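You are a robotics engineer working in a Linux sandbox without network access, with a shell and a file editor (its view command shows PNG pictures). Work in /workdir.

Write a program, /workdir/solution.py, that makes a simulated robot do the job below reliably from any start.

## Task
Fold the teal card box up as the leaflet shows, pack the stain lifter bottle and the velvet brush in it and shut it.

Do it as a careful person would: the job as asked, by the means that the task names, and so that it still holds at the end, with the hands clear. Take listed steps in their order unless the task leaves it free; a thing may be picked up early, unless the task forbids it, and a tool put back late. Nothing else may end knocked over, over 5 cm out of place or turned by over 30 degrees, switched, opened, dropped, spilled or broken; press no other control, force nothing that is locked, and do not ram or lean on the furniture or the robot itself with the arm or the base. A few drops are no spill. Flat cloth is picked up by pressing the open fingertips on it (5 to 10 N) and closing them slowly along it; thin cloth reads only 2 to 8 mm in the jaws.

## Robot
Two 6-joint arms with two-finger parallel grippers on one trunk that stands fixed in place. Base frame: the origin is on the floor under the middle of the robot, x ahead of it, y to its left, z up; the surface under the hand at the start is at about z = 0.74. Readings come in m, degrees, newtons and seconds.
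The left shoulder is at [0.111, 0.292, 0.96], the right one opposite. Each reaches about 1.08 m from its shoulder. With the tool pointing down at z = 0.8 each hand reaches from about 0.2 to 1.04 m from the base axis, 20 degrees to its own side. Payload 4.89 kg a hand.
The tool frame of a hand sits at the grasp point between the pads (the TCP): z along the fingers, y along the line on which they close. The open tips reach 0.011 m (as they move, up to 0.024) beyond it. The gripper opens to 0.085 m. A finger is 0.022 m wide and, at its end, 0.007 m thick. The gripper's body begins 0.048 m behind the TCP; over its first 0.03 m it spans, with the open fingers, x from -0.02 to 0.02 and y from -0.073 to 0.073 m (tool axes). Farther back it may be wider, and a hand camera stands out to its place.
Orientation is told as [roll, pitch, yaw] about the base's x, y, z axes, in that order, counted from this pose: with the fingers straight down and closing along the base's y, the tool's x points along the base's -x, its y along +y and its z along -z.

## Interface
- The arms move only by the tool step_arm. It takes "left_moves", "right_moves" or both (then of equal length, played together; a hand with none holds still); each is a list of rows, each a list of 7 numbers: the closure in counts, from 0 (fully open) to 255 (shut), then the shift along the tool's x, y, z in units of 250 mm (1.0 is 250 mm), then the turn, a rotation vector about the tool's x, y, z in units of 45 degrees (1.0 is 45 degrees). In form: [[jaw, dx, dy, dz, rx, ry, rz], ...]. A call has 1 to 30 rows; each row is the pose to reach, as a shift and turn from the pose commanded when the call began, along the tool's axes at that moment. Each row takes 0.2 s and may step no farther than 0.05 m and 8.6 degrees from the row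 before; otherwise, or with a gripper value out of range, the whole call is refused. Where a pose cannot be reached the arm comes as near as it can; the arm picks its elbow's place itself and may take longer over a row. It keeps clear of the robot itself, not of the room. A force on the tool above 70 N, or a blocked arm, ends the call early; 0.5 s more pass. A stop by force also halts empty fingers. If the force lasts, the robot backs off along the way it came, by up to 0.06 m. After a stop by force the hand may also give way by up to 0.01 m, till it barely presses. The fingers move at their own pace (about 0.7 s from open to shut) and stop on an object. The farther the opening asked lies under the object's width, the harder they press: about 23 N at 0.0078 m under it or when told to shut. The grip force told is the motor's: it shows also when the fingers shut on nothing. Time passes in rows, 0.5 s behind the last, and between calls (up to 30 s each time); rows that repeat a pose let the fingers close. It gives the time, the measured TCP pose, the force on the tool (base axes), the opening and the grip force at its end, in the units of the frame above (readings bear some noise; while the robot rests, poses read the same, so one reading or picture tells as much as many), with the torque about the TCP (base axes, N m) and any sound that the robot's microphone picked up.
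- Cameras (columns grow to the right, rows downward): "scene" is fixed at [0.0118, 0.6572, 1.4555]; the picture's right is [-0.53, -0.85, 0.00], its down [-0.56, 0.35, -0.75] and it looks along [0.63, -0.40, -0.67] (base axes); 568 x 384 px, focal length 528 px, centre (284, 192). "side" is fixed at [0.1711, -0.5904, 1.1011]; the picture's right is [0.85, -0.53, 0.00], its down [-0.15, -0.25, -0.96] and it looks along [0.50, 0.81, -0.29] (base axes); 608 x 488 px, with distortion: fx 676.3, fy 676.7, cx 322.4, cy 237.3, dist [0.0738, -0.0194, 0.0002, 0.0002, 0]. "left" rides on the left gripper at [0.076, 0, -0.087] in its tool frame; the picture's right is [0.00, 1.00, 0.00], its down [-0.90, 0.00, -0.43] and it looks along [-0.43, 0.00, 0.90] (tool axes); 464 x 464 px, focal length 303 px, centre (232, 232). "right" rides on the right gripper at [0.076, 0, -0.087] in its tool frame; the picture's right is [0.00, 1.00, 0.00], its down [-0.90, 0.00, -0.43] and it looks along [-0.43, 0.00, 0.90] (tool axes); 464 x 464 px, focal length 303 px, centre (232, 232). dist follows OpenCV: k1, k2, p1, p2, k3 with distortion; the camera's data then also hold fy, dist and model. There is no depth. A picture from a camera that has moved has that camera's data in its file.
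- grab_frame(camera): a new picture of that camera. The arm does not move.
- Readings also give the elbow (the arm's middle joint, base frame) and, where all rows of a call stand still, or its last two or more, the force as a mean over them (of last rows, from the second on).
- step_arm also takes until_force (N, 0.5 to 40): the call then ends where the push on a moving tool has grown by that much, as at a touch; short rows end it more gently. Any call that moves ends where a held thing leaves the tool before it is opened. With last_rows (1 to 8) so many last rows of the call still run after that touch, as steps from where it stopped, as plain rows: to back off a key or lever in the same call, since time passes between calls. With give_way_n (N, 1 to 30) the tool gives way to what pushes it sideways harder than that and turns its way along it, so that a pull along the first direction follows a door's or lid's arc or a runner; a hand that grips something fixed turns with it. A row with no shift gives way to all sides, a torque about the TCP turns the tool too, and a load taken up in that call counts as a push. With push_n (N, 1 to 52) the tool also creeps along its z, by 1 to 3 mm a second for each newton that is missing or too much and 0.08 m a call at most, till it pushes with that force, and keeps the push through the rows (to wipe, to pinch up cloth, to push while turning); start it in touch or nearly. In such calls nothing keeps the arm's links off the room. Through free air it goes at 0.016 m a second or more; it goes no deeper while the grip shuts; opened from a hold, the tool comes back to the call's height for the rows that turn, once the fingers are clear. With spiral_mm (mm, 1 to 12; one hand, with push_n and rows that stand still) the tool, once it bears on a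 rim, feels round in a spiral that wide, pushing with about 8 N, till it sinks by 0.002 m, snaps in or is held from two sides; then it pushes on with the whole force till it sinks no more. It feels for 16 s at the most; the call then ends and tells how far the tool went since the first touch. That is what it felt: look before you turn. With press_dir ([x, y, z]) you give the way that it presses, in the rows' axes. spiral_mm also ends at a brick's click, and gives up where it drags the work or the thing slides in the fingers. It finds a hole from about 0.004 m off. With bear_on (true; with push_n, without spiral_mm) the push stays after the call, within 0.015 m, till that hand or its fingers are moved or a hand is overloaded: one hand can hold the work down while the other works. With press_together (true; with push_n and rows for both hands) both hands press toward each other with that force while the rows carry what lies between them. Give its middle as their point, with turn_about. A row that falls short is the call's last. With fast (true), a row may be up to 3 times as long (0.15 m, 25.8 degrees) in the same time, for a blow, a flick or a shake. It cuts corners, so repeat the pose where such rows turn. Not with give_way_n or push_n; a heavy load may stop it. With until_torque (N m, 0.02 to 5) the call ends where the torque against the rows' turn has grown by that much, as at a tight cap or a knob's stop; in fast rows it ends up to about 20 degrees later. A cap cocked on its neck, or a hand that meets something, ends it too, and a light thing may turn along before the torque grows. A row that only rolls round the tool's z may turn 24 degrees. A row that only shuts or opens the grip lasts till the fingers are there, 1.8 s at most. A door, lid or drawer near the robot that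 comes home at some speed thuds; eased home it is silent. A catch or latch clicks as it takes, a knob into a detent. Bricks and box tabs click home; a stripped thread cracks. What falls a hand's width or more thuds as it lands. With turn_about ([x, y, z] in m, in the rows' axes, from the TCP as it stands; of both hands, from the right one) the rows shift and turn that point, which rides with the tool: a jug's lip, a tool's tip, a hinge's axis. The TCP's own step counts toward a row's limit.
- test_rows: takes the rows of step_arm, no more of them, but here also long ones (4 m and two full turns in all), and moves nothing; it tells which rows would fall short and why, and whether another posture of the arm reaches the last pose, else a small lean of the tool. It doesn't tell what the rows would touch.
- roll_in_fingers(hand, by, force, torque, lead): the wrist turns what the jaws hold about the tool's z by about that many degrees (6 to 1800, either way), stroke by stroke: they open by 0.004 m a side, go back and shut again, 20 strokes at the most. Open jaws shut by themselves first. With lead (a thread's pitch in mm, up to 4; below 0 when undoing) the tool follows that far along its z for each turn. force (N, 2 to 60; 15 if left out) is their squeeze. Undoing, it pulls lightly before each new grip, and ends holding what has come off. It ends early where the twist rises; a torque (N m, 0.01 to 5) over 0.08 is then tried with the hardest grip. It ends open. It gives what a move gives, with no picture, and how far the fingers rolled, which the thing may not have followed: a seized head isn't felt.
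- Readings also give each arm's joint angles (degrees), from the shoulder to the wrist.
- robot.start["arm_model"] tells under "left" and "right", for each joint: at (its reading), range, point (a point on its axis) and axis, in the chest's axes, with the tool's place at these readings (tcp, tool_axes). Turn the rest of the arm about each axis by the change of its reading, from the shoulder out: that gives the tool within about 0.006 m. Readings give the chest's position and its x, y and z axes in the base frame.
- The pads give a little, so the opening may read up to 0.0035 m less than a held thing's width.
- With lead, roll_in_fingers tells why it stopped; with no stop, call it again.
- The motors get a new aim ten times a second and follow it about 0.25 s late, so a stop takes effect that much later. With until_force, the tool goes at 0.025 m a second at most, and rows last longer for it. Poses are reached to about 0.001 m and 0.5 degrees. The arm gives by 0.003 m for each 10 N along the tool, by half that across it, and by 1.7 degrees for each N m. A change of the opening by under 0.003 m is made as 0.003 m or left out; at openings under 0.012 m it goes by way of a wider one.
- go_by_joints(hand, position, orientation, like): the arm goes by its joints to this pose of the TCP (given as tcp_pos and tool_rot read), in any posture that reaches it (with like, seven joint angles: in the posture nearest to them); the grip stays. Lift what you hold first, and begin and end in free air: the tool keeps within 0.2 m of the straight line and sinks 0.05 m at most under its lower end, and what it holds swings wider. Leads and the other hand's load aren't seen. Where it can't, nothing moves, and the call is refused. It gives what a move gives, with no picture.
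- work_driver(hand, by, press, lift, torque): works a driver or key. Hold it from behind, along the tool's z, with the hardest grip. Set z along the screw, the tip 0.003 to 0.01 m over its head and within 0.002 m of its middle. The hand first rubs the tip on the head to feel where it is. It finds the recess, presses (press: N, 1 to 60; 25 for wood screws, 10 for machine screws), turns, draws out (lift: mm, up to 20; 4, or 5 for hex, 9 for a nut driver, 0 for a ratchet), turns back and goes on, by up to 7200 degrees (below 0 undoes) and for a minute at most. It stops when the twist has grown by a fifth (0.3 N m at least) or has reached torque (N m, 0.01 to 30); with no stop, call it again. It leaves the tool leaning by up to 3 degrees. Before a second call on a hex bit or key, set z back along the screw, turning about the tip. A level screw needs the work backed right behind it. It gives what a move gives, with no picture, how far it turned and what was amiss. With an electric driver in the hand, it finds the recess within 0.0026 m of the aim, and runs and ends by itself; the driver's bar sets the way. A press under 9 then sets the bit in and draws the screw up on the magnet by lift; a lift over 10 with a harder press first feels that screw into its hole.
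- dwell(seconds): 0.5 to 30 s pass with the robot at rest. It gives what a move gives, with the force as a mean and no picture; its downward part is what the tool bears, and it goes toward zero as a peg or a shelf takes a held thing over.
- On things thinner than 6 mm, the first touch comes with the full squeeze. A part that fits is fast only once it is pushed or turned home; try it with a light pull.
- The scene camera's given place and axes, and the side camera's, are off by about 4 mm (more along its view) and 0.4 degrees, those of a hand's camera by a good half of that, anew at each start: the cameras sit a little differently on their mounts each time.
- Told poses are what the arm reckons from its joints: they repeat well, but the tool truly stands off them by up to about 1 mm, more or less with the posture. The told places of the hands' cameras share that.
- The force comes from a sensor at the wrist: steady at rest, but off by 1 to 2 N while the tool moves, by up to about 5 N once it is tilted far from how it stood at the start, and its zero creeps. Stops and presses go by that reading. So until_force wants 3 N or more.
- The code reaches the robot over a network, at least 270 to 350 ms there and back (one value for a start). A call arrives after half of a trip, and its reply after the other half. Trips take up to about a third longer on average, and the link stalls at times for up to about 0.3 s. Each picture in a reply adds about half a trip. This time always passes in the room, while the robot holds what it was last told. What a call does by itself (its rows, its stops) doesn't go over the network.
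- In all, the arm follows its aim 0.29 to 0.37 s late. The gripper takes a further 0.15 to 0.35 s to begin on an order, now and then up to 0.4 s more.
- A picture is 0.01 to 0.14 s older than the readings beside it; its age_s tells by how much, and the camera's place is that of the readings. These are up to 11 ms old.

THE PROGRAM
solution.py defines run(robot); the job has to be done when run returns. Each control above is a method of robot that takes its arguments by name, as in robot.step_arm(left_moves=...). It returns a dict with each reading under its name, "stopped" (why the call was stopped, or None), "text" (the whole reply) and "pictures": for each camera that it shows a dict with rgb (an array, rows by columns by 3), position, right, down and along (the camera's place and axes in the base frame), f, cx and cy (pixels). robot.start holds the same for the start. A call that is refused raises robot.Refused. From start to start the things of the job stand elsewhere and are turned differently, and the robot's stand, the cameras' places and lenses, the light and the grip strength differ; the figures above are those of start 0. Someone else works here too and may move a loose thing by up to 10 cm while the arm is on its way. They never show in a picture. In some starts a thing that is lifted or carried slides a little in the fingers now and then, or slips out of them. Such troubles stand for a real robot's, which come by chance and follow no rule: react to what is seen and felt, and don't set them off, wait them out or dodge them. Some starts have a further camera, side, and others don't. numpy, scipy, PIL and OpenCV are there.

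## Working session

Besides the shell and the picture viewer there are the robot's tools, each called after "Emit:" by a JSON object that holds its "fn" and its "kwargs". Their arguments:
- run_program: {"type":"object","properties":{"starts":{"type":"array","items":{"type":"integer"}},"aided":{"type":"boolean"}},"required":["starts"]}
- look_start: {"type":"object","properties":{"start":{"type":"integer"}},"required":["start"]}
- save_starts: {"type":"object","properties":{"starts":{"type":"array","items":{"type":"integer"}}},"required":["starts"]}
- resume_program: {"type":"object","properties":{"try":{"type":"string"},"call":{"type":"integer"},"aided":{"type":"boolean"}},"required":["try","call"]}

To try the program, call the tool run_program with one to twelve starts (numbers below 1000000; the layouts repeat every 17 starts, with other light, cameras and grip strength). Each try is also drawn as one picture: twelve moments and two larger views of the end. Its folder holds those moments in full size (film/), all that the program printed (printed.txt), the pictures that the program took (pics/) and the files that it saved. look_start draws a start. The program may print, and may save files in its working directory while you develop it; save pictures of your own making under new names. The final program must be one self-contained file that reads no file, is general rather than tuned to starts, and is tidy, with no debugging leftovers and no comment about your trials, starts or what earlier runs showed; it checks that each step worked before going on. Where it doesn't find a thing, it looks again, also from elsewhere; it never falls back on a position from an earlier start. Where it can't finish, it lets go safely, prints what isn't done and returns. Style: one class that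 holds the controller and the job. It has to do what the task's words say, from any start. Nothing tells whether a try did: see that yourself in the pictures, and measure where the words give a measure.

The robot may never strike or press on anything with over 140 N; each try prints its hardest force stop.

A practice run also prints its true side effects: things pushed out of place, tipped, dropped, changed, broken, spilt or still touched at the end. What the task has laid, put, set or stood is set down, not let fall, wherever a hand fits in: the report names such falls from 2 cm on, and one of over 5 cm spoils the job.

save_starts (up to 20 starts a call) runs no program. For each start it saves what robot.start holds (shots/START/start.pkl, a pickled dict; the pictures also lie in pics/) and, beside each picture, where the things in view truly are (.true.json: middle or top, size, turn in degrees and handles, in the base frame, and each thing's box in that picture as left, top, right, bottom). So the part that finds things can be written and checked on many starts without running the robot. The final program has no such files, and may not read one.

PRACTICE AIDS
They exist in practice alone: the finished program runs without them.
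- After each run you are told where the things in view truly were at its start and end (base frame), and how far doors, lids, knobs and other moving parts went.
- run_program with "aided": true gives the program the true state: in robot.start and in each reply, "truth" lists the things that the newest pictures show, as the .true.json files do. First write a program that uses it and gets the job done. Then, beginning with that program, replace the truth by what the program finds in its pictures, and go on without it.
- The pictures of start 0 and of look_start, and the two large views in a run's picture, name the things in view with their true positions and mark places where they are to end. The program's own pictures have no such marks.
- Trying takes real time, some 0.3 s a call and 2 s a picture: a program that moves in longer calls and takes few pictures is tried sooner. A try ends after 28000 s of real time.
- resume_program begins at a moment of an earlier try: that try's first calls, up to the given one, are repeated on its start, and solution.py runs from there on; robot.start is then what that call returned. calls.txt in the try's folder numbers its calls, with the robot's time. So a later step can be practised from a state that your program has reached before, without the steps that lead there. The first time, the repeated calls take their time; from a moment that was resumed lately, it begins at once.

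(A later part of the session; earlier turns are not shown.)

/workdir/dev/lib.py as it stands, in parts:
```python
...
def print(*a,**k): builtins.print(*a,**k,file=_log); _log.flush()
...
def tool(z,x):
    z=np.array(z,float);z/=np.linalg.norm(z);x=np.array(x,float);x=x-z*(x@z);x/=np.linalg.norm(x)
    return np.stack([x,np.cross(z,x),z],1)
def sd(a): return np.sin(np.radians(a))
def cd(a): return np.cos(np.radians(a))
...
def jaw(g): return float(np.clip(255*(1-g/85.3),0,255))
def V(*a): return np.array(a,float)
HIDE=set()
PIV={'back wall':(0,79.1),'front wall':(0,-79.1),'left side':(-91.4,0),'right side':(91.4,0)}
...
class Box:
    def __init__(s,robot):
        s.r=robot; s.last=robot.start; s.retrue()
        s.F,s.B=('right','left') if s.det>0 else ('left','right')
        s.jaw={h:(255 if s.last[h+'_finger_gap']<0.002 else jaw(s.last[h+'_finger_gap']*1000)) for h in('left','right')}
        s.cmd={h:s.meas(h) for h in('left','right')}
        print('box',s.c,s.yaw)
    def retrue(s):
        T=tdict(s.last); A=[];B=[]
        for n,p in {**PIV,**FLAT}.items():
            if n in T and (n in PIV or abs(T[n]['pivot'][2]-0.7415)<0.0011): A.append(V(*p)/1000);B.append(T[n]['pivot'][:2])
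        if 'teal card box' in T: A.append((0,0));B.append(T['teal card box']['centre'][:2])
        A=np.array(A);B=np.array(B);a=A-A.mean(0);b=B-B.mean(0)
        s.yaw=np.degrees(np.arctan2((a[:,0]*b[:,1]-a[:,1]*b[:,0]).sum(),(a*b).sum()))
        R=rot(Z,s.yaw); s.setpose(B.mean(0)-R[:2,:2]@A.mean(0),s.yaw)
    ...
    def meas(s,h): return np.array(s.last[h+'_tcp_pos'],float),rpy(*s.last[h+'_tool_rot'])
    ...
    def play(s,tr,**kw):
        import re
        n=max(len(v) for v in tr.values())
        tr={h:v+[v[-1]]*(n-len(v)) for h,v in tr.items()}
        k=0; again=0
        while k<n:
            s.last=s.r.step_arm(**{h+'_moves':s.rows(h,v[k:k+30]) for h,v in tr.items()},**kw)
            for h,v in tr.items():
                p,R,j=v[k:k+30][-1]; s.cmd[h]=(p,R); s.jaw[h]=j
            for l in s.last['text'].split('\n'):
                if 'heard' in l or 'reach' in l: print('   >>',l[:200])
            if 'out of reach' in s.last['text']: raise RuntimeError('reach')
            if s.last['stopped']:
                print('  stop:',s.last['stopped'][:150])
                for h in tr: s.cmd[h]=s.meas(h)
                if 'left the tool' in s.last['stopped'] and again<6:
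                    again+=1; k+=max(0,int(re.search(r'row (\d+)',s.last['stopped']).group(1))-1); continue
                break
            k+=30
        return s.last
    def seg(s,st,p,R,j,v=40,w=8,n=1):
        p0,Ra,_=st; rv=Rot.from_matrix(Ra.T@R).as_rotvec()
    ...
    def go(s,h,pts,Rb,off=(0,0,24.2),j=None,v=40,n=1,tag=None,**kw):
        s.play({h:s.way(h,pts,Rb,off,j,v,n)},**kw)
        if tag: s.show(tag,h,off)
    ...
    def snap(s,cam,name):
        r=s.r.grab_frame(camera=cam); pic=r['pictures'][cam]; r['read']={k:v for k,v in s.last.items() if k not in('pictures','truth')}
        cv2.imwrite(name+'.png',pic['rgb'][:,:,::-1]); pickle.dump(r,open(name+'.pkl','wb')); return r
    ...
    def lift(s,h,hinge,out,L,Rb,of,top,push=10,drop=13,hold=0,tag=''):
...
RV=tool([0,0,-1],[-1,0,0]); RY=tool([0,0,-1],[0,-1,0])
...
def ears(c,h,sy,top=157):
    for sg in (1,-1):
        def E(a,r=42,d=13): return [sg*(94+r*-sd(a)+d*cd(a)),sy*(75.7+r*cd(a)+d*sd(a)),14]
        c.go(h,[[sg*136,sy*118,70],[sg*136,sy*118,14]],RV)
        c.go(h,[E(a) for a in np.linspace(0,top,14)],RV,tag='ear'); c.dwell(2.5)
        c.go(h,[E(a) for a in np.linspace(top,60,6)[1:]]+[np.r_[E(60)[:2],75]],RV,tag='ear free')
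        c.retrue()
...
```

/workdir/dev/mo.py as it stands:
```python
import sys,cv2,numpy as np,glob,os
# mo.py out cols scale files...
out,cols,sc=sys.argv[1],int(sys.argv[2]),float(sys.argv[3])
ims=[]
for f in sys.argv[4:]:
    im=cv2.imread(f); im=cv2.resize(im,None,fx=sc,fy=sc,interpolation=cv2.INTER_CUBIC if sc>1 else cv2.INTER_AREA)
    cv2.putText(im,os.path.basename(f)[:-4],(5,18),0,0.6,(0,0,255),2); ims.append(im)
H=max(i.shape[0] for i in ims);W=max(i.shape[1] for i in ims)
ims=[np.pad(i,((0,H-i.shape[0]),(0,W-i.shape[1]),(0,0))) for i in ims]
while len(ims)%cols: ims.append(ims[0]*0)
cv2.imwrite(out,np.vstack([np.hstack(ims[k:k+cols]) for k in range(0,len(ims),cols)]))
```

Emit:
{"fn": "resume_program", "kwargs": {"try": "024_start4", "call": 73, "aided": true}}

```text
start 4: the program ran to its end; ended at 270 s after 39 calls; force stops 1, the hardest at 70 N; side effects: care box lid is still touched; picture: runs/025_start4/film.png
truly, at the start (base frame, m): teal card box middle [0.632, 0.276, 0.741], turned -175.0 degrees; stain lifter bottle middle [0.557, 0.537, 0.75], turned 8.0 degrees; teal card box inside top [0.632, 0.274, 0.743], turned -175.0 degrees; velvet brush middle [0.729, -0.105, 0.751], turned 94.0 degrees; teal card box right front ear middle [0.507, 0.369, 0.741], turned to -0.0 degrees (shut 90.0, open 0.0); teal card box inner wall middle [0.617, 0.433, 0.741], turned to 0.0 degrees (shut 90.0, open 0.0); teal card box wall top middle [0.62, 0.406, 0.741], turned to -0.0 degrees (shut 90.0, open 0.0); teal card box front wall middle [0.622, 0.379, 0.741], turned to -0.0 degrees (shut 90.0, open 0.0); teal card box lid flap middle [0.66, -0.018, 0.741], turned to 0.0 degrees (shut 90.0, open 0.0); scrap tray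 middle [0.535, 0.715, 0.755], turned -90.0 degrees; teal card box right lid wing middle [0.546, 0.063, 0.741], turned to 0.0 degrees (shut 90.0, open 0.0); teal card box right side middle [0.517, 0.265, 0.741], turned to 0.0 degrees (shut 90.0, open 0.0); teal card box lid middle [0.651, 0.075, 0.741], turned to 0.0 degrees (shut 90.0, open 0.0); teal card box right back ear middle [0.527, 0.163, 0.741], turned to 0.0 degrees (shut 90.0, open 0.0); teal card box back wall middle [0.642, 0.173, 0.741], turned to -0.0 degrees (shut 90.0, open 0.0); teal card box left lid wing middle [0.756, 0.082, 0.741], turned to 0.0 degrees (shut 90.0, open 0.0)
truly, at the end (base frame, m): teal card box middle [0.568, 0.352, 0.742], turned 178.0 degrees; stain lifter bottle middle [0.557, 0.537, 0.75], turned 8.0 degrees; teal card box inside top [0.568, 0.35, 0.743], turned 178.0 degrees; velvet brush middle [0.729, -0.105, 0.751], turned 94.0 degrees; teal card box lid middle [0.559, 0.151, 0.741], turned to 0.2 degrees (shut 90.0, open 0.0); teal card box back wall middle [0.563, 0.249, 0.741], turned to -0.2 degrees (shut 90.0, open 0.0); teal card box lid flap middle [0.557, 0.08, 0.761], turned to 99.7 degrees (shut 90.0, open 0.0); teal card box left back ear middle [0.638, 0.252, 0.765], turned to 36.4 degrees (shut 90.0, open 0.0); teal card box right back ear middle [0.497, 0.268, 0.766], turned to 64.8 degrees (shut 90.0, open 0.0); teal card box left lid wing middle [0.653, 0.144, 0.758], turned to 67.3 degrees (shut 90.0, open 0.0); teal card box right lid wing middle [0.465, 0.152, 0.758], turned to 66.3 degrees (shut 90.0, open 0.0); teal card box left side middle [0.658, 0.348, 0.766], turned to 91.5 degrees (shut 90.0, open 0.0); teal card box right side middle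 [0.476, 0.356, 0.766], turned to 89.8 degrees (shut 90.0, open 0.0); teal card box inner wall middle [0.571, 0.424, 0.765], turned to 85.3 degrees (shut 90.0, open 0.0); teal card box wall top middle [0.571, 0.428, 0.789], turned to 93.9 degrees (shut 90.0, open 0.0); teal card box front wall middle [0.571, 0.431, 0.766], turned to 89.4 degrees (shut 90.0, open 0.0)
truly, parts that move: teal card box right front ear turns from 90 (shut) to 0 (open) degrees: -0 at the start, -0 to 89.6 on the way, 89.6 at the end; teal card box inner wall turns from 90 (shut) to 0 (open) degrees: 0 at the start, 0 to 102.8 on the way, 85.3 at the end; teal card box wall top turns from 90 (shut) to 0 (open) degrees: -0 at the start, -0 to 95.1 on the way, 93.9 at the end; teal card box front wall turns from 90 (shut) to 0 (open) degrees: -0 at the start, -0 to 89.7 on the way, 89.4 at the end; teal card box lid flap turns from 90 (shut) to 0 (open) degrees: 0 at the start, 0 to 172 on the way, 99.7 at the end; teal card box right lid wing turns from 90 (shut) to 0 (open) degrees: 0 at the start, 0 to 119.1 on the way, 66.3 at the end; teal card box right side turns from 90 (shut) to 0 (open) degrees: 0 at the start, 0 to 89.9 on the way, 89.8 at the end; teal card box lid turns from 90 (shut) to 0 (open) degrees: 0 at the start, -0.5 to 0.2 on the way, 0.2 at the end
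```

```bash
cd /workdir; D=$(dev/L); cut -c1-200 $D/log.txt; python3 dev/mo.py dev/a.png 3 0.8 $D/r?.png
```

```text
box [0.6176 0.2701 0.74  ] -176.64755058918982
hold       t 181.1 at [  1.4 -17.3   6.7] F [-7.5  1.4 33.8] g 0.0 lbe=-10.9 ls=89.8 rbe=-25.0 rs=89.9 | [0.616, 0.269, 0.742] -177.0 0
ear        t 186.9 at [65.5 48.3  3.3] F [-4.4 19.2 19.2] g 0.0 lbe=63.0 ls=89.5 rbe=-25.0 rs=89.8 | [0.582, 0.322, 0.741] -176.0 0
ear free   t 192.5 at [ 61.4 109.   56.7] F [0.  1.  0.5] g 0.0 lbe=36.6 ls=91.6 rbe=-25.0 rs=89.8 | [0.581, 0.321, 0.741] -176.0 0
  stop: stopped in row 8 (right hand): the force on the tool passed its limit at 70 N (the readings are from after the stop); the commanded pose is now the me
ear        t 199.0 at [-66.6  42.3  13.4] F [-1.1  1.9 -0.2] g 0.0 lbe=36.5 ls=91.6 rbe=111.4 rs=89.8 | [0.565, 0.346, 0.741] 177.0 0
ear free   t 204.6 at [-63.9 107.7  74.5] F [-0.6  0.3  0.4] g 0.0 lbe=36.5 ls=91.6 rbe=64.9 rs=89.8 | [0.566, 0.346, 0.741] 177.0 0
hold       t 212.0 at [  2.1 163.1   0.2] F [-9.7  0.6 36.9] g 0.0 lbe=36.5 ls=91.6 rbe=64.9 rs=89.8 | [0.565, 0.347, 0.741] 177.0 0
lifted     t 217.7 at [106.6 214.8  21.5] F [7.1 0.8 3.3] g 0.0 lbe=36.5 llw=59.8 ls=91.6 rbe=64.9 rs=89.8 | [0.566, 0.347, 0.742] 176.0 0
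off        t 219.3 at [129.9 214.9   1.7] F [-0.7  0.8  1. ] g 0.0 lbe=36.5 llw=27.5 ls=91.6 rbe=64.9 rs=89.8 | [0.566, 0.347, 0.742] 176.0 0
over       t 223.1 at [ 73.7 215.   27.1] F [4.4 1.5 0.9] g 0.0 lbe=36.5 llw=120.5 ls=91.6 rbe=64.9 rs=89.8 | [0.566, 0.347, 0.742] 176.0 0
held       t 225.8 at [ 73.6 215.   27.1] F [4.1 1.4 0.6] g 0.0 lbe=36.5 llw=120.8 ls=91.5 rbe=64.9 rs=89.8 | [0.566, 0.347, 0.742] 176.0 0
free       t 228.2 at [116.2 214.8  64.7] F [-0.7  0.5  0.4] g 0.0 lbe=36.5 llw=67.4 ls=91.5 rbe=64.9 rs=89.8 | [0.566, 0.347, 0.742] 176.0 0
lifted     t 236.7 at [-112.1  215.6   20.4] F [-20.9   4.4   8.2] g 0.0 lbe=36.5 llw=67.4 ls=91.5 rbe=64.9 rlw=34.2 rs=89.8 | [0.57, 0.347, 0.742] 177.0 0
off        t 239.2 at [-129.1  215.     1.2] F [-0.2  0.   1. ] g 0.0 lbe=36.5 llw=67.4 ls=91.5 rbe=64.9 rlw=12.4 rs=89.8 | [0.57, 0.347, 0.742] 177.0 0
over       t 242.9 at [-74.3 214.7  26.7] F [-4.7  0.6  0.4] g 0.0 lbe=36.5 llw=67.4 ls=91.5 rbe=64.9 rlw=118.8 rs=89.8 | [0.57, 0.347, 0.742] 177.0 0
held       t 245.8 at [-74.2 214.7  26.7] F [-4.5  0.8  0.3] g 0.0 lbe=36.4 llw=67.3 ls=91.5 rbe=64.9 rlw=119.1 rs=89.8 | [0.57, 0.347, 0.742] 177.0 0
free       t 248.1 at [-116.1  214.7   64.3] F [ 0.2 -0.  -0.2] g 0.0 lbe=36.4 llw=67.3 ls=91.5 rbe=64.9 rlw=66.3 rs=89.8 | [0.57, 0.347, 0.742] 177.0 0
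lifted     t 257.5 at [  0.5 302.1  24. ] F [-5.1 30.  17. ] g 0.0 lbe=36.4 llw=67.3 ls=91.5 lfp=37.6 rbe=64.8 rlw=66.3 rs=89.8 | [0.568, 0.352, 0.742] 178.0 0
off        t 259.2 at [  0.2 316.9   1.4] F [-0.3  0.   0.7] g 0.0 lbe=36.4 llw=67.3 ls=91.5 lfp=15.0 rbe=64.8 rlw=66.3 rs=89.8 | [0.568, 0.352, 0.742] 178.0 0
over       t 262.9 at [  0.5 245.6   6.9] F [0.1 4.5 7.2] g 0.0 lbe=36.4 llw=67.3 ls=91.5 lfp=172.0 rbe=64.8 rlw=66.3 rs=89.8 | [0.568, 0.352, 0.742] 178.0 0
held       t 266.7 at [  0.4 245.6   6.9] F [-0.2  4.6  7. ] g 0.0 lbe=36.4 llw=67.3 ls=91.5 lfp=172.0 rbe=64.8 rlw=66.3 rs=89.8 | [0.568, 0.352, 0.742] 178.0 0
free       t 269.1 at [ -0.2 304.2  64.6] F [-0.6 -0.1 -0.1] g 0.0 lbe=36.4 llw=67.3 ls=91.5 lfp=99.7 rbe=64.8 rlw=66.3 rs=89.8 | [0.568, 0.352, 0.742] 178.0 0
```

View /workdir/dev/a.png

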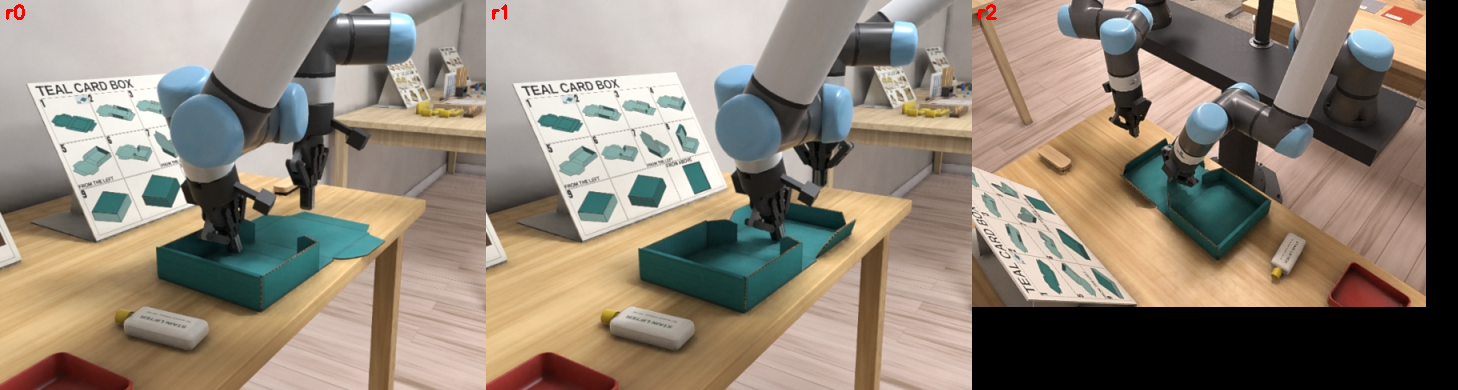

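```bash
cd /workdir; python3 - <<'E'
s=open('dev/lib.py').read()
s=s.replace("        print('box',s.c,s.yaw)","""        print('box',s.c,s.yaw); s.hist={}
        if RES: s.cmd={h:(np.array(p),np.array(R)) for h,(p,R) in RES[0].items()}; s.jaw=dict(RES[1])
    def keep(s):
        s.hist[s.last['time_s']]=({h:(p.tolist(),R.tolist()) for h,(p,R) in s.cmd.items()},dict(s.jaw)); pickle.dump(s.hist,open('hist.pkl','wb'))""")
s=s.replace("                for h in tr: s.cmd[h]=s.meas(h)\n","                for h in s.cmd: s.cmd[h]=s.meas(h)\n")
s=s.replace("            k+=30\n        return s.last","            k+=30\n        s.keep(); return s.last")
s=s.replace("HIDE=set()","HIDE=set(); RES=None")
open('dev/lib.py','w').write(s)
E
cat > dev/mk.py <<'E'
import sys,pickle,glob
# mk.py exp.py [run time]  -> solution.py ; prints the call number
src=open('/workdir/dev/lib.py').read()
if len(sys.argv)>2:
    d=glob.glob(f'/workdir/runs/{sys.argv[2]}*')[0]; t=float(sys.argv[3])
    H=pickle.load(open(d+'/hist.pkl','rb')); k=max(k for k in H if k<=t+0.051)
    src+=f'\nRES={H[k]!r}\n'
    print(d,[l for l in open(d+'/calls.txt') if abs(float(l.split()[1])-t)<0.11])
open('/workdir/solution.py','w').write(src+open('/workdir/dev/'+sys.argv[1]).read())
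E
cat > dev/e16.py <<'E'
def run(robot):
    c=Box(robot); F,B=c.F,c.B; c.jaw[F]=255; HIDE.update('fw iw wt lfe rfe'.split())
    c.cmd[B]=(c.cmd[B][0]+V(-0.0018,-0.0013,-0.0194),c.cmd[B][1])
    RH=tool([0,-sd(30),-cd(30)],[-1,0,0]); RG=tool([0,sd(25),-cd(25)],[-1,0,0]); og=(0,-7,24.2)
    c.go(B,[[0,50,30]],RH,(0,7,24.2)); c.go(B,[[0,150,70]],RV,tag='B')
    c.go(F,[[0,0,70],[0,0,6]],RG,og); c.go(F,[[0,0,-6]],RG,og,n=3,tag='hold'); c.retrue()
    ears(c,B,1); c.snap('side','r0')
    c.go(B,[[100,150,75],[150,213,75]],RV)
    c.go(F,[[0,0,90],[0,165,90],[0,165,6]],RG,og); c.go(F,[[0,165,-20]],RG,og,n=4,tag='hold'); c.retrue()
    RZ=tool([0,0,-1],[0,1,0])
    c.lift(B,[87,215,0],[1,0,0],38.5,RV,(11,0,24.2),165,push=9,drop=11,hold=3); c.retrue()
    c.go(B,[[110,280,65],[-110,280,65]],RV)
    c.lift(B,[-87,215,0],[-1,0,0],38.5,RV,(-11,0,24.2),165,push=9,drop=11,hold=3); c.retrue()
    c.go(B,[[-110,280,65]],RV); c.go(B,[[0,320,65]],RZ,(-11,0,24.2))
    c.lift(B,[0,275.1,0],[0,1,0],38.4,RZ,(-11,0,24.2),176,push=9,drop=11,hold=3); c.retrue()
    c.snap('side','r1'); c.snap('scene','r2')
    c.go(F,[[0,165,90],[0,20,90],[0,20,6]],RG,og); c.go(F,[[0,20,-20]],RG,og,n=4,tag='hold'); c.retrue()
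    of=(-11,0,24.2); P=lambda a,b:V(0,79.1+a,b)
    c.go(B,[P(208,60),P(208,0)],RZ,of); c.go(B,[P(192,0)],RZ,of,v=5,tag='pushed')
    for t0,t1 in ((0,15),(15,30),(30,50),(50,70),(70,95)):
        c.go(B,[P(192*cd(t),192*sd(t)-t*0.1) for t in np.linspace(t0,t1,6)[1:]],RZ,of,tag=f'up {t1}')
    c.snap('side','r3')
E
python3 dev/mk.py e16.py
```

```text
(no output)
```

Emit:
{"fn": "resume_program", "kwargs": {"try": "024_start4", "call": 73, "aided": true}}

```text
start 4: the program ran to its end; ended at 288 s after 49 calls; force stops 0; side effects: care box is still touched; picture: runs/026_start4/film.png
truly, at the start (base frame, m): teal card box middle [0.632, 0.276, 0.741], turned -175.0 degrees; stain lifter bottle middle [0.557, 0.537, 0.75], turned 8.0 degrees; teal card box inside top [0.632, 0.274, 0.743], turned -175.0 degrees; velvet brush middle [0.729, -0.105, 0.751], turned 94.0 degrees; teal card box right front ear middle [0.507, 0.369, 0.741], turned to -0.0 degrees (shut 90.0, open 0.0); teal card box inner wall middle [0.617, 0.433, 0.741], turned to 0.0 degrees (shut 90.0, open 0.0); teal card box wall top middle [0.62, 0.406, 0.741], turned to -0.0 degrees (shut 90.0, open 0.0); teal card box front wall middle [0.622, 0.379, 0.741], turned to -0.0 degrees (shut 90.0, open 0.0); teal card box lid flap middle [0.66, -0.018, 0.741], turned to 0.0 degrees (shut 90.0, open 0.0); scrap tray middle [0.535, 0.715, 0.755], turned -90.0 degrees; teal card box right lid wing middle [0.546, 0.063, 0.741], turned to 0.0 degrees (shut 90.0, open 0.0); teal card box right side middle [0.517, 0.265, 0.741], turned to 0.0 degrees (shut 90.0, open 0.0); teal card box lid middle [0.651, 0.075, 0.741], turned to 0.0 degrees (shut 90.0, open 0.0);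 teal card box right back ear middle [0.527, 0.163, 0.741], turned to 0.0 degrees (shut 90.0, open 0.0); teal card box back wall middle [0.642, 0.173, 0.741], turned to -0.0 degrees (shut 90.0, open 0.0); teal card box left lid wing middle [0.756, 0.082, 0.741], turned to 0.0 degrees (shut 90.0, open 0.0)
truly, at the end (base frame, m): teal card box middle [0.619, 0.269, 0.741], turned -177.0 degrees; stain lifter bottle middle [0.557, 0.537, 0.75], turned 8.0 degrees; teal card box inside top [0.619, 0.268, 0.743], turned -177.0 degrees; velvet brush middle [0.729, -0.105, 0.751], turned 94.0 degrees; teal card box left back ear middle [0.688, 0.198, 0.766], turned to 90.4 degrees (shut 90.0, open 0.0); teal card box right back ear middle [0.558, 0.191, 0.766], turned to 93.0 degrees (shut 90.0, open 0.0); teal card box inner wall middle [0.615, 0.341, 0.766], turned to 88.8 degrees (shut 90.0, open 0.0); teal card box back wall middle [0.625, 0.166, 0.741], turned to 0.2 degrees (shut 90.0, open 0.0); teal card box left side middle [0.711, 0.275, 0.766], turned to 89.2 degrees (shut 90.0, open 0.0); teal card box right side middle [0.527, 0.264, 0.766], turned to 89.2 degrees (shut 90.0, open 0.0); teal card box front wall middle [0.614, 0.349, 0.766], turned to 89.4 degrees (shut 90.0, open 0.0); teal card box wall top middle [0.615, 0.345, 0.79], turned to 90.4 degrees (shut 90.0, open 0.0); teal card box left front ear middle [0.677, 0.349, 0.766], turned to 89.6 degrees (shut 90.0, open 0.0); teal card box right front ear middle [0.552, 0.342, 0.766], turned to 89.6 degrees (shut 90.0, open 0.0); teal card box lid middle [0.63, 0.068, 0.742], turned to -0.2 degrees (shut 90.0, open 0.0); teal card box left lid wing middle [0.736, 0.071, 0.742], turned to 0.4 degrees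 (shut 90.0, open 0.0)
truly, parts that move: teal card box right front ear turns from 90 (shut) to 0 (open) degrees: -0 at the start, -0 to 89.6 on the way, 89.6 at the end; teal card box inner wall turns from 90 (shut) to 0 (open) degrees: 0 at the start, 0 to 88.9 on the way, 88.8 at the end; teal card box wall top turns from 90 (shut) to 0 (open) degrees: -0 at the start, -0 to 90.5 on the way, 90.4 at the end; teal card box front wall turns from 90 (shut) to 0 (open) degrees: -0 at the start, -0 to 89.4 on the way, 89.4 at the end; teal card box lid flap turns from 90 (shut) to 0 (open) degrees: 0 at the start, 0 to 0.1 on the way, 0.1 at the end; teal card box right lid wing turns from 90 (shut) to 0 (open) degrees: 0 at the start, 0 to 0.5 on the way, 0.5 at the end; teal card box right side turns from 90 (shut) to 0 (open) degrees: 0 at the start, 0 to 89.2 on the way, 89.2 at the end; teal card box lid turns from 90 (shut) to 0 (open) degrees: 0 at the start, -0.5 to 0.2 on the way, -0.2 at the end
```

```bash
cd /workdir; D=$(dev/L); cut -c1-200 $D/log.txt; python3 dev/mo.py dev/a.png 2 0.8 $D/r?.png
```

```text
box [0.6176 0.2701 0.74  ] -176.64755058918982
B          t 176.1 at [  0.3 149.1  73. ] F [-0.3 -0.2 -0.1] g 0.0 lbe=-10.9 ls=89.2 rbe=-25.0 rs=89.2 | [0.617, 0.269, 0.741] -177.0 0
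hold       t 181.3 at [ 0.4 -0.7  1.1] F [-6.4  0.1 19.2] g 0.0 lbe=-10.9 ls=89.2 rbe=-25.0 rs=89.2 | [0.617, 0.269, 0.741] -177.0 0
ear        t 187.5 at [63.9 42.7 13.6] F [-1.2  0.4  1.3] g 0.0 lbe=158.0 ls=89.2 rbe=-25.0 rs=89.2 | [0.617, 0.269, 0.741] -177.0 0
ear free   t 193.2 at [ 63.5 107.1  75.9] F [0.2 0.6 0.9] g 0.0 lbe=90.4 ls=89.2 rbe=-25.0 rs=89.2 | [0.617, 0.269, 0.741] -177.0 0
ear        t 199.3 at [-66.8  43.1  14.7] F [0.  1.1 0.7] g 0.0 lbe=90.4 ls=89.2 rbe=163.1 rs=89.2 | [0.617, 0.269, 0.741] -177.0 0
ear free   t 204.9 at [-64.1 107.8  77. ] F [-0.4  0.5  0.6] g 0.0 lbe=90.4 ls=89.2 rbe=93.1 rs=89.2 | [0.617, 0.269, 0.741] -177.0 0
hold       t 212.7 at [  0.5 165.2   0. ] F [-13.2  -1.9  47. ] g 0.0 lbe=90.4 ls=89.2 rbe=93.1 rs=89.2 | [0.617, 0.269, 0.741] -177.0 0
lifted     t 218.2 at [105.5 215.3  25.3] F [-0.7  0.7 -0.2] g 0.0 lbe=90.4 ls=89.2 rbe=93.1 rs=89.2 | [0.618, 0.269, 0.742] -177.0 0
off        t 220.0 at [128.6 215.6   5.1] F [-0.3  0.7  1.5] g 0.0 lbe=90.4 ls=89.2 rbe=93.1 rs=89.2 | [0.618, 0.269, 0.742] -177.0 0
over       t 223.7 at [ 58.4 215.9  14.7] F [-0.6  0.8  1.4] g 0.0 lbe=90.4 ls=89.2 rbe=93.1 rs=89.2 | [0.618, 0.269, 0.742] -177.0 0
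held       t 227.5 at [ 58.3 215.8  14.7] F [-0.7  1.   1.1] g 0.0 lbe=90.4 ls=89.2 rbe=93.1 rs=89.2 | [0.618, 0.269, 0.742] -177.0 0
free       t 229.8 at [117.3 214.4  67.8] F [0.1 0.7 0.3] g 0.0 lbe=90.4 ls=89.2 rbe=93.1 rs=89.2 | [0.618, 0.269, 0.742] -177.0 0
lifted     t 237.1 at [-105.8  215.8   28.3] F [-0.5  0.2  1. ] g 0.0 lbe=90.4 ls=89.2 rbe=93.0 rs=89.2 | [0.618, 0.269, 0.742] -177.0 0
off        t 238.8 at [-130.3  217.2    8.1] F [-0.3 -0.2  1. ] g 0.0 lbe=90.4 ls=89.2 rbe=93.0 rs=89.2 | [0.618, 0.269, 0.742] -177.0 0
over       t 242.6 at [-59.3 216.2  15.7] F [0.5 0.7 0.8] g 0.0 lbe=90.4 ls=89.2 rbe=93.0 rs=89.2 | [0.618, 0.269, 0.742] -177.0 0
held       t 246.4 at [-59.4 216.1  15.8] F [0.2 0.7 0.8] g 0.0 lbe=90.4 ls=89.2 rbe=93.0 rs=89.2 | [0.618, 0.269, 0.742] -177.0 0
free       t 248.7 at [-116.6  215.    70.7] F [-0.   0.6  0.3] g 0.0 lbe=90.4 ls=89.2 rbe=93.0 rs=89.2 | [0.618, 0.269, 0.742] -177.0 0
lifted     t 257.9 at [ -0.4 294.9  28.6] F [-0.9  1.  -0.2] g 0.0 lbe=90.4 ls=89.2 rbe=93.0 rs=89.2 | [0.618, 0.269, 0.742] -177.0 0
off        t 259.6 at [ -0.2 318.8   9.6] F [-0.2  1.   0.9] g 0.0 lbe=90.4 ls=89.2 rbe=93.0 rs=89.2 | [0.618, 0.269, 0.742] -177.0 0
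over       t 263.3 at [ -0.5 247.1  10. ] F [-0.4 -0.2  0.9] g 0.0 lbe=90.4 ls=89.2 rbe=93.0 rs=89.2 | [0.618, 0.269, 0.742] -177.0 0
held       t 267.2 at [ -0.5 247.2  10. ] F [-0.3 -0.   1.1] g 0.0 lbe=90.4 ls=89.2 rbe=93.0 rs=89.2 | [0.619, 0.269, 0.742] -177.0 0
free       t 269.5 at [  0.2 304.   72.1] F [-0.7  0.2 -0.4] g 0.0 lbe=90.4 ls=89.2 rbe=93.0 rs=89.2 | [0.619, 0.269, 0.742] -177.0 0
hold       t 275.0 at [ 0.7 20.3 -0.1] F [-12.9   1.4  50.6] g 0.0 lbe=90.4 ls=89.2 rbe=93.0 rs=89.2 | [0.618, 0.269, 0.741] -177.0 0
pushed     t 278.2 at [ -0.6 272.6   6.2] F [-0.4  1.   0.5] g 0.0 lbe=90.4 ls=89.2 rbe=93.0 rs=89.2 | [0.618, 0.269, 0.741] -177.0 0
up 15      t 280.2 at [ -0.3 264.4  53.6] F [-0.3  0.9  0.6] g 0.0 lbe=90.4 ls=89.2 rbe=93.0 rs=89.2 | [0.619, 0.269, 0.741] -177.0 0
up 30      t 282.1 at [  0.1 244.4  98.3] F [-0.3  0.3 -0.2] g 0.0 lbe=90.4 ls=89.2 rbe=93.0 rs=89.2 | [0.619, 0.269, 0.741] -177.0 0
up 50      t 284.0 at [  0.8 199.4 146.6] F [-0.1  1.4 -0.1] g 0.0 lbe=90.4 ls=89.2 rbe=93.0 rs=89.2 | [0.619, 0.269, 0.741] -177.0 0
up 70      t 285.9 at [  0.6 141.8 175.8] F [-0.4  0.6  0.5] g 0.0 lbe=90.4 ls=89.2 rbe=93.0 rs=89.2 | [0.619, 0.269, 0.741] -177.0 0
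up 95      t 287.8 at [  0.4  59.1 181.5] F [-0.8  0.7  0.4] g 0.0 lbe=90.4 ls=89.2 rbe=93.0 rs=89.2 | [0.619, 0.269, 0.741] -177.0 0
```

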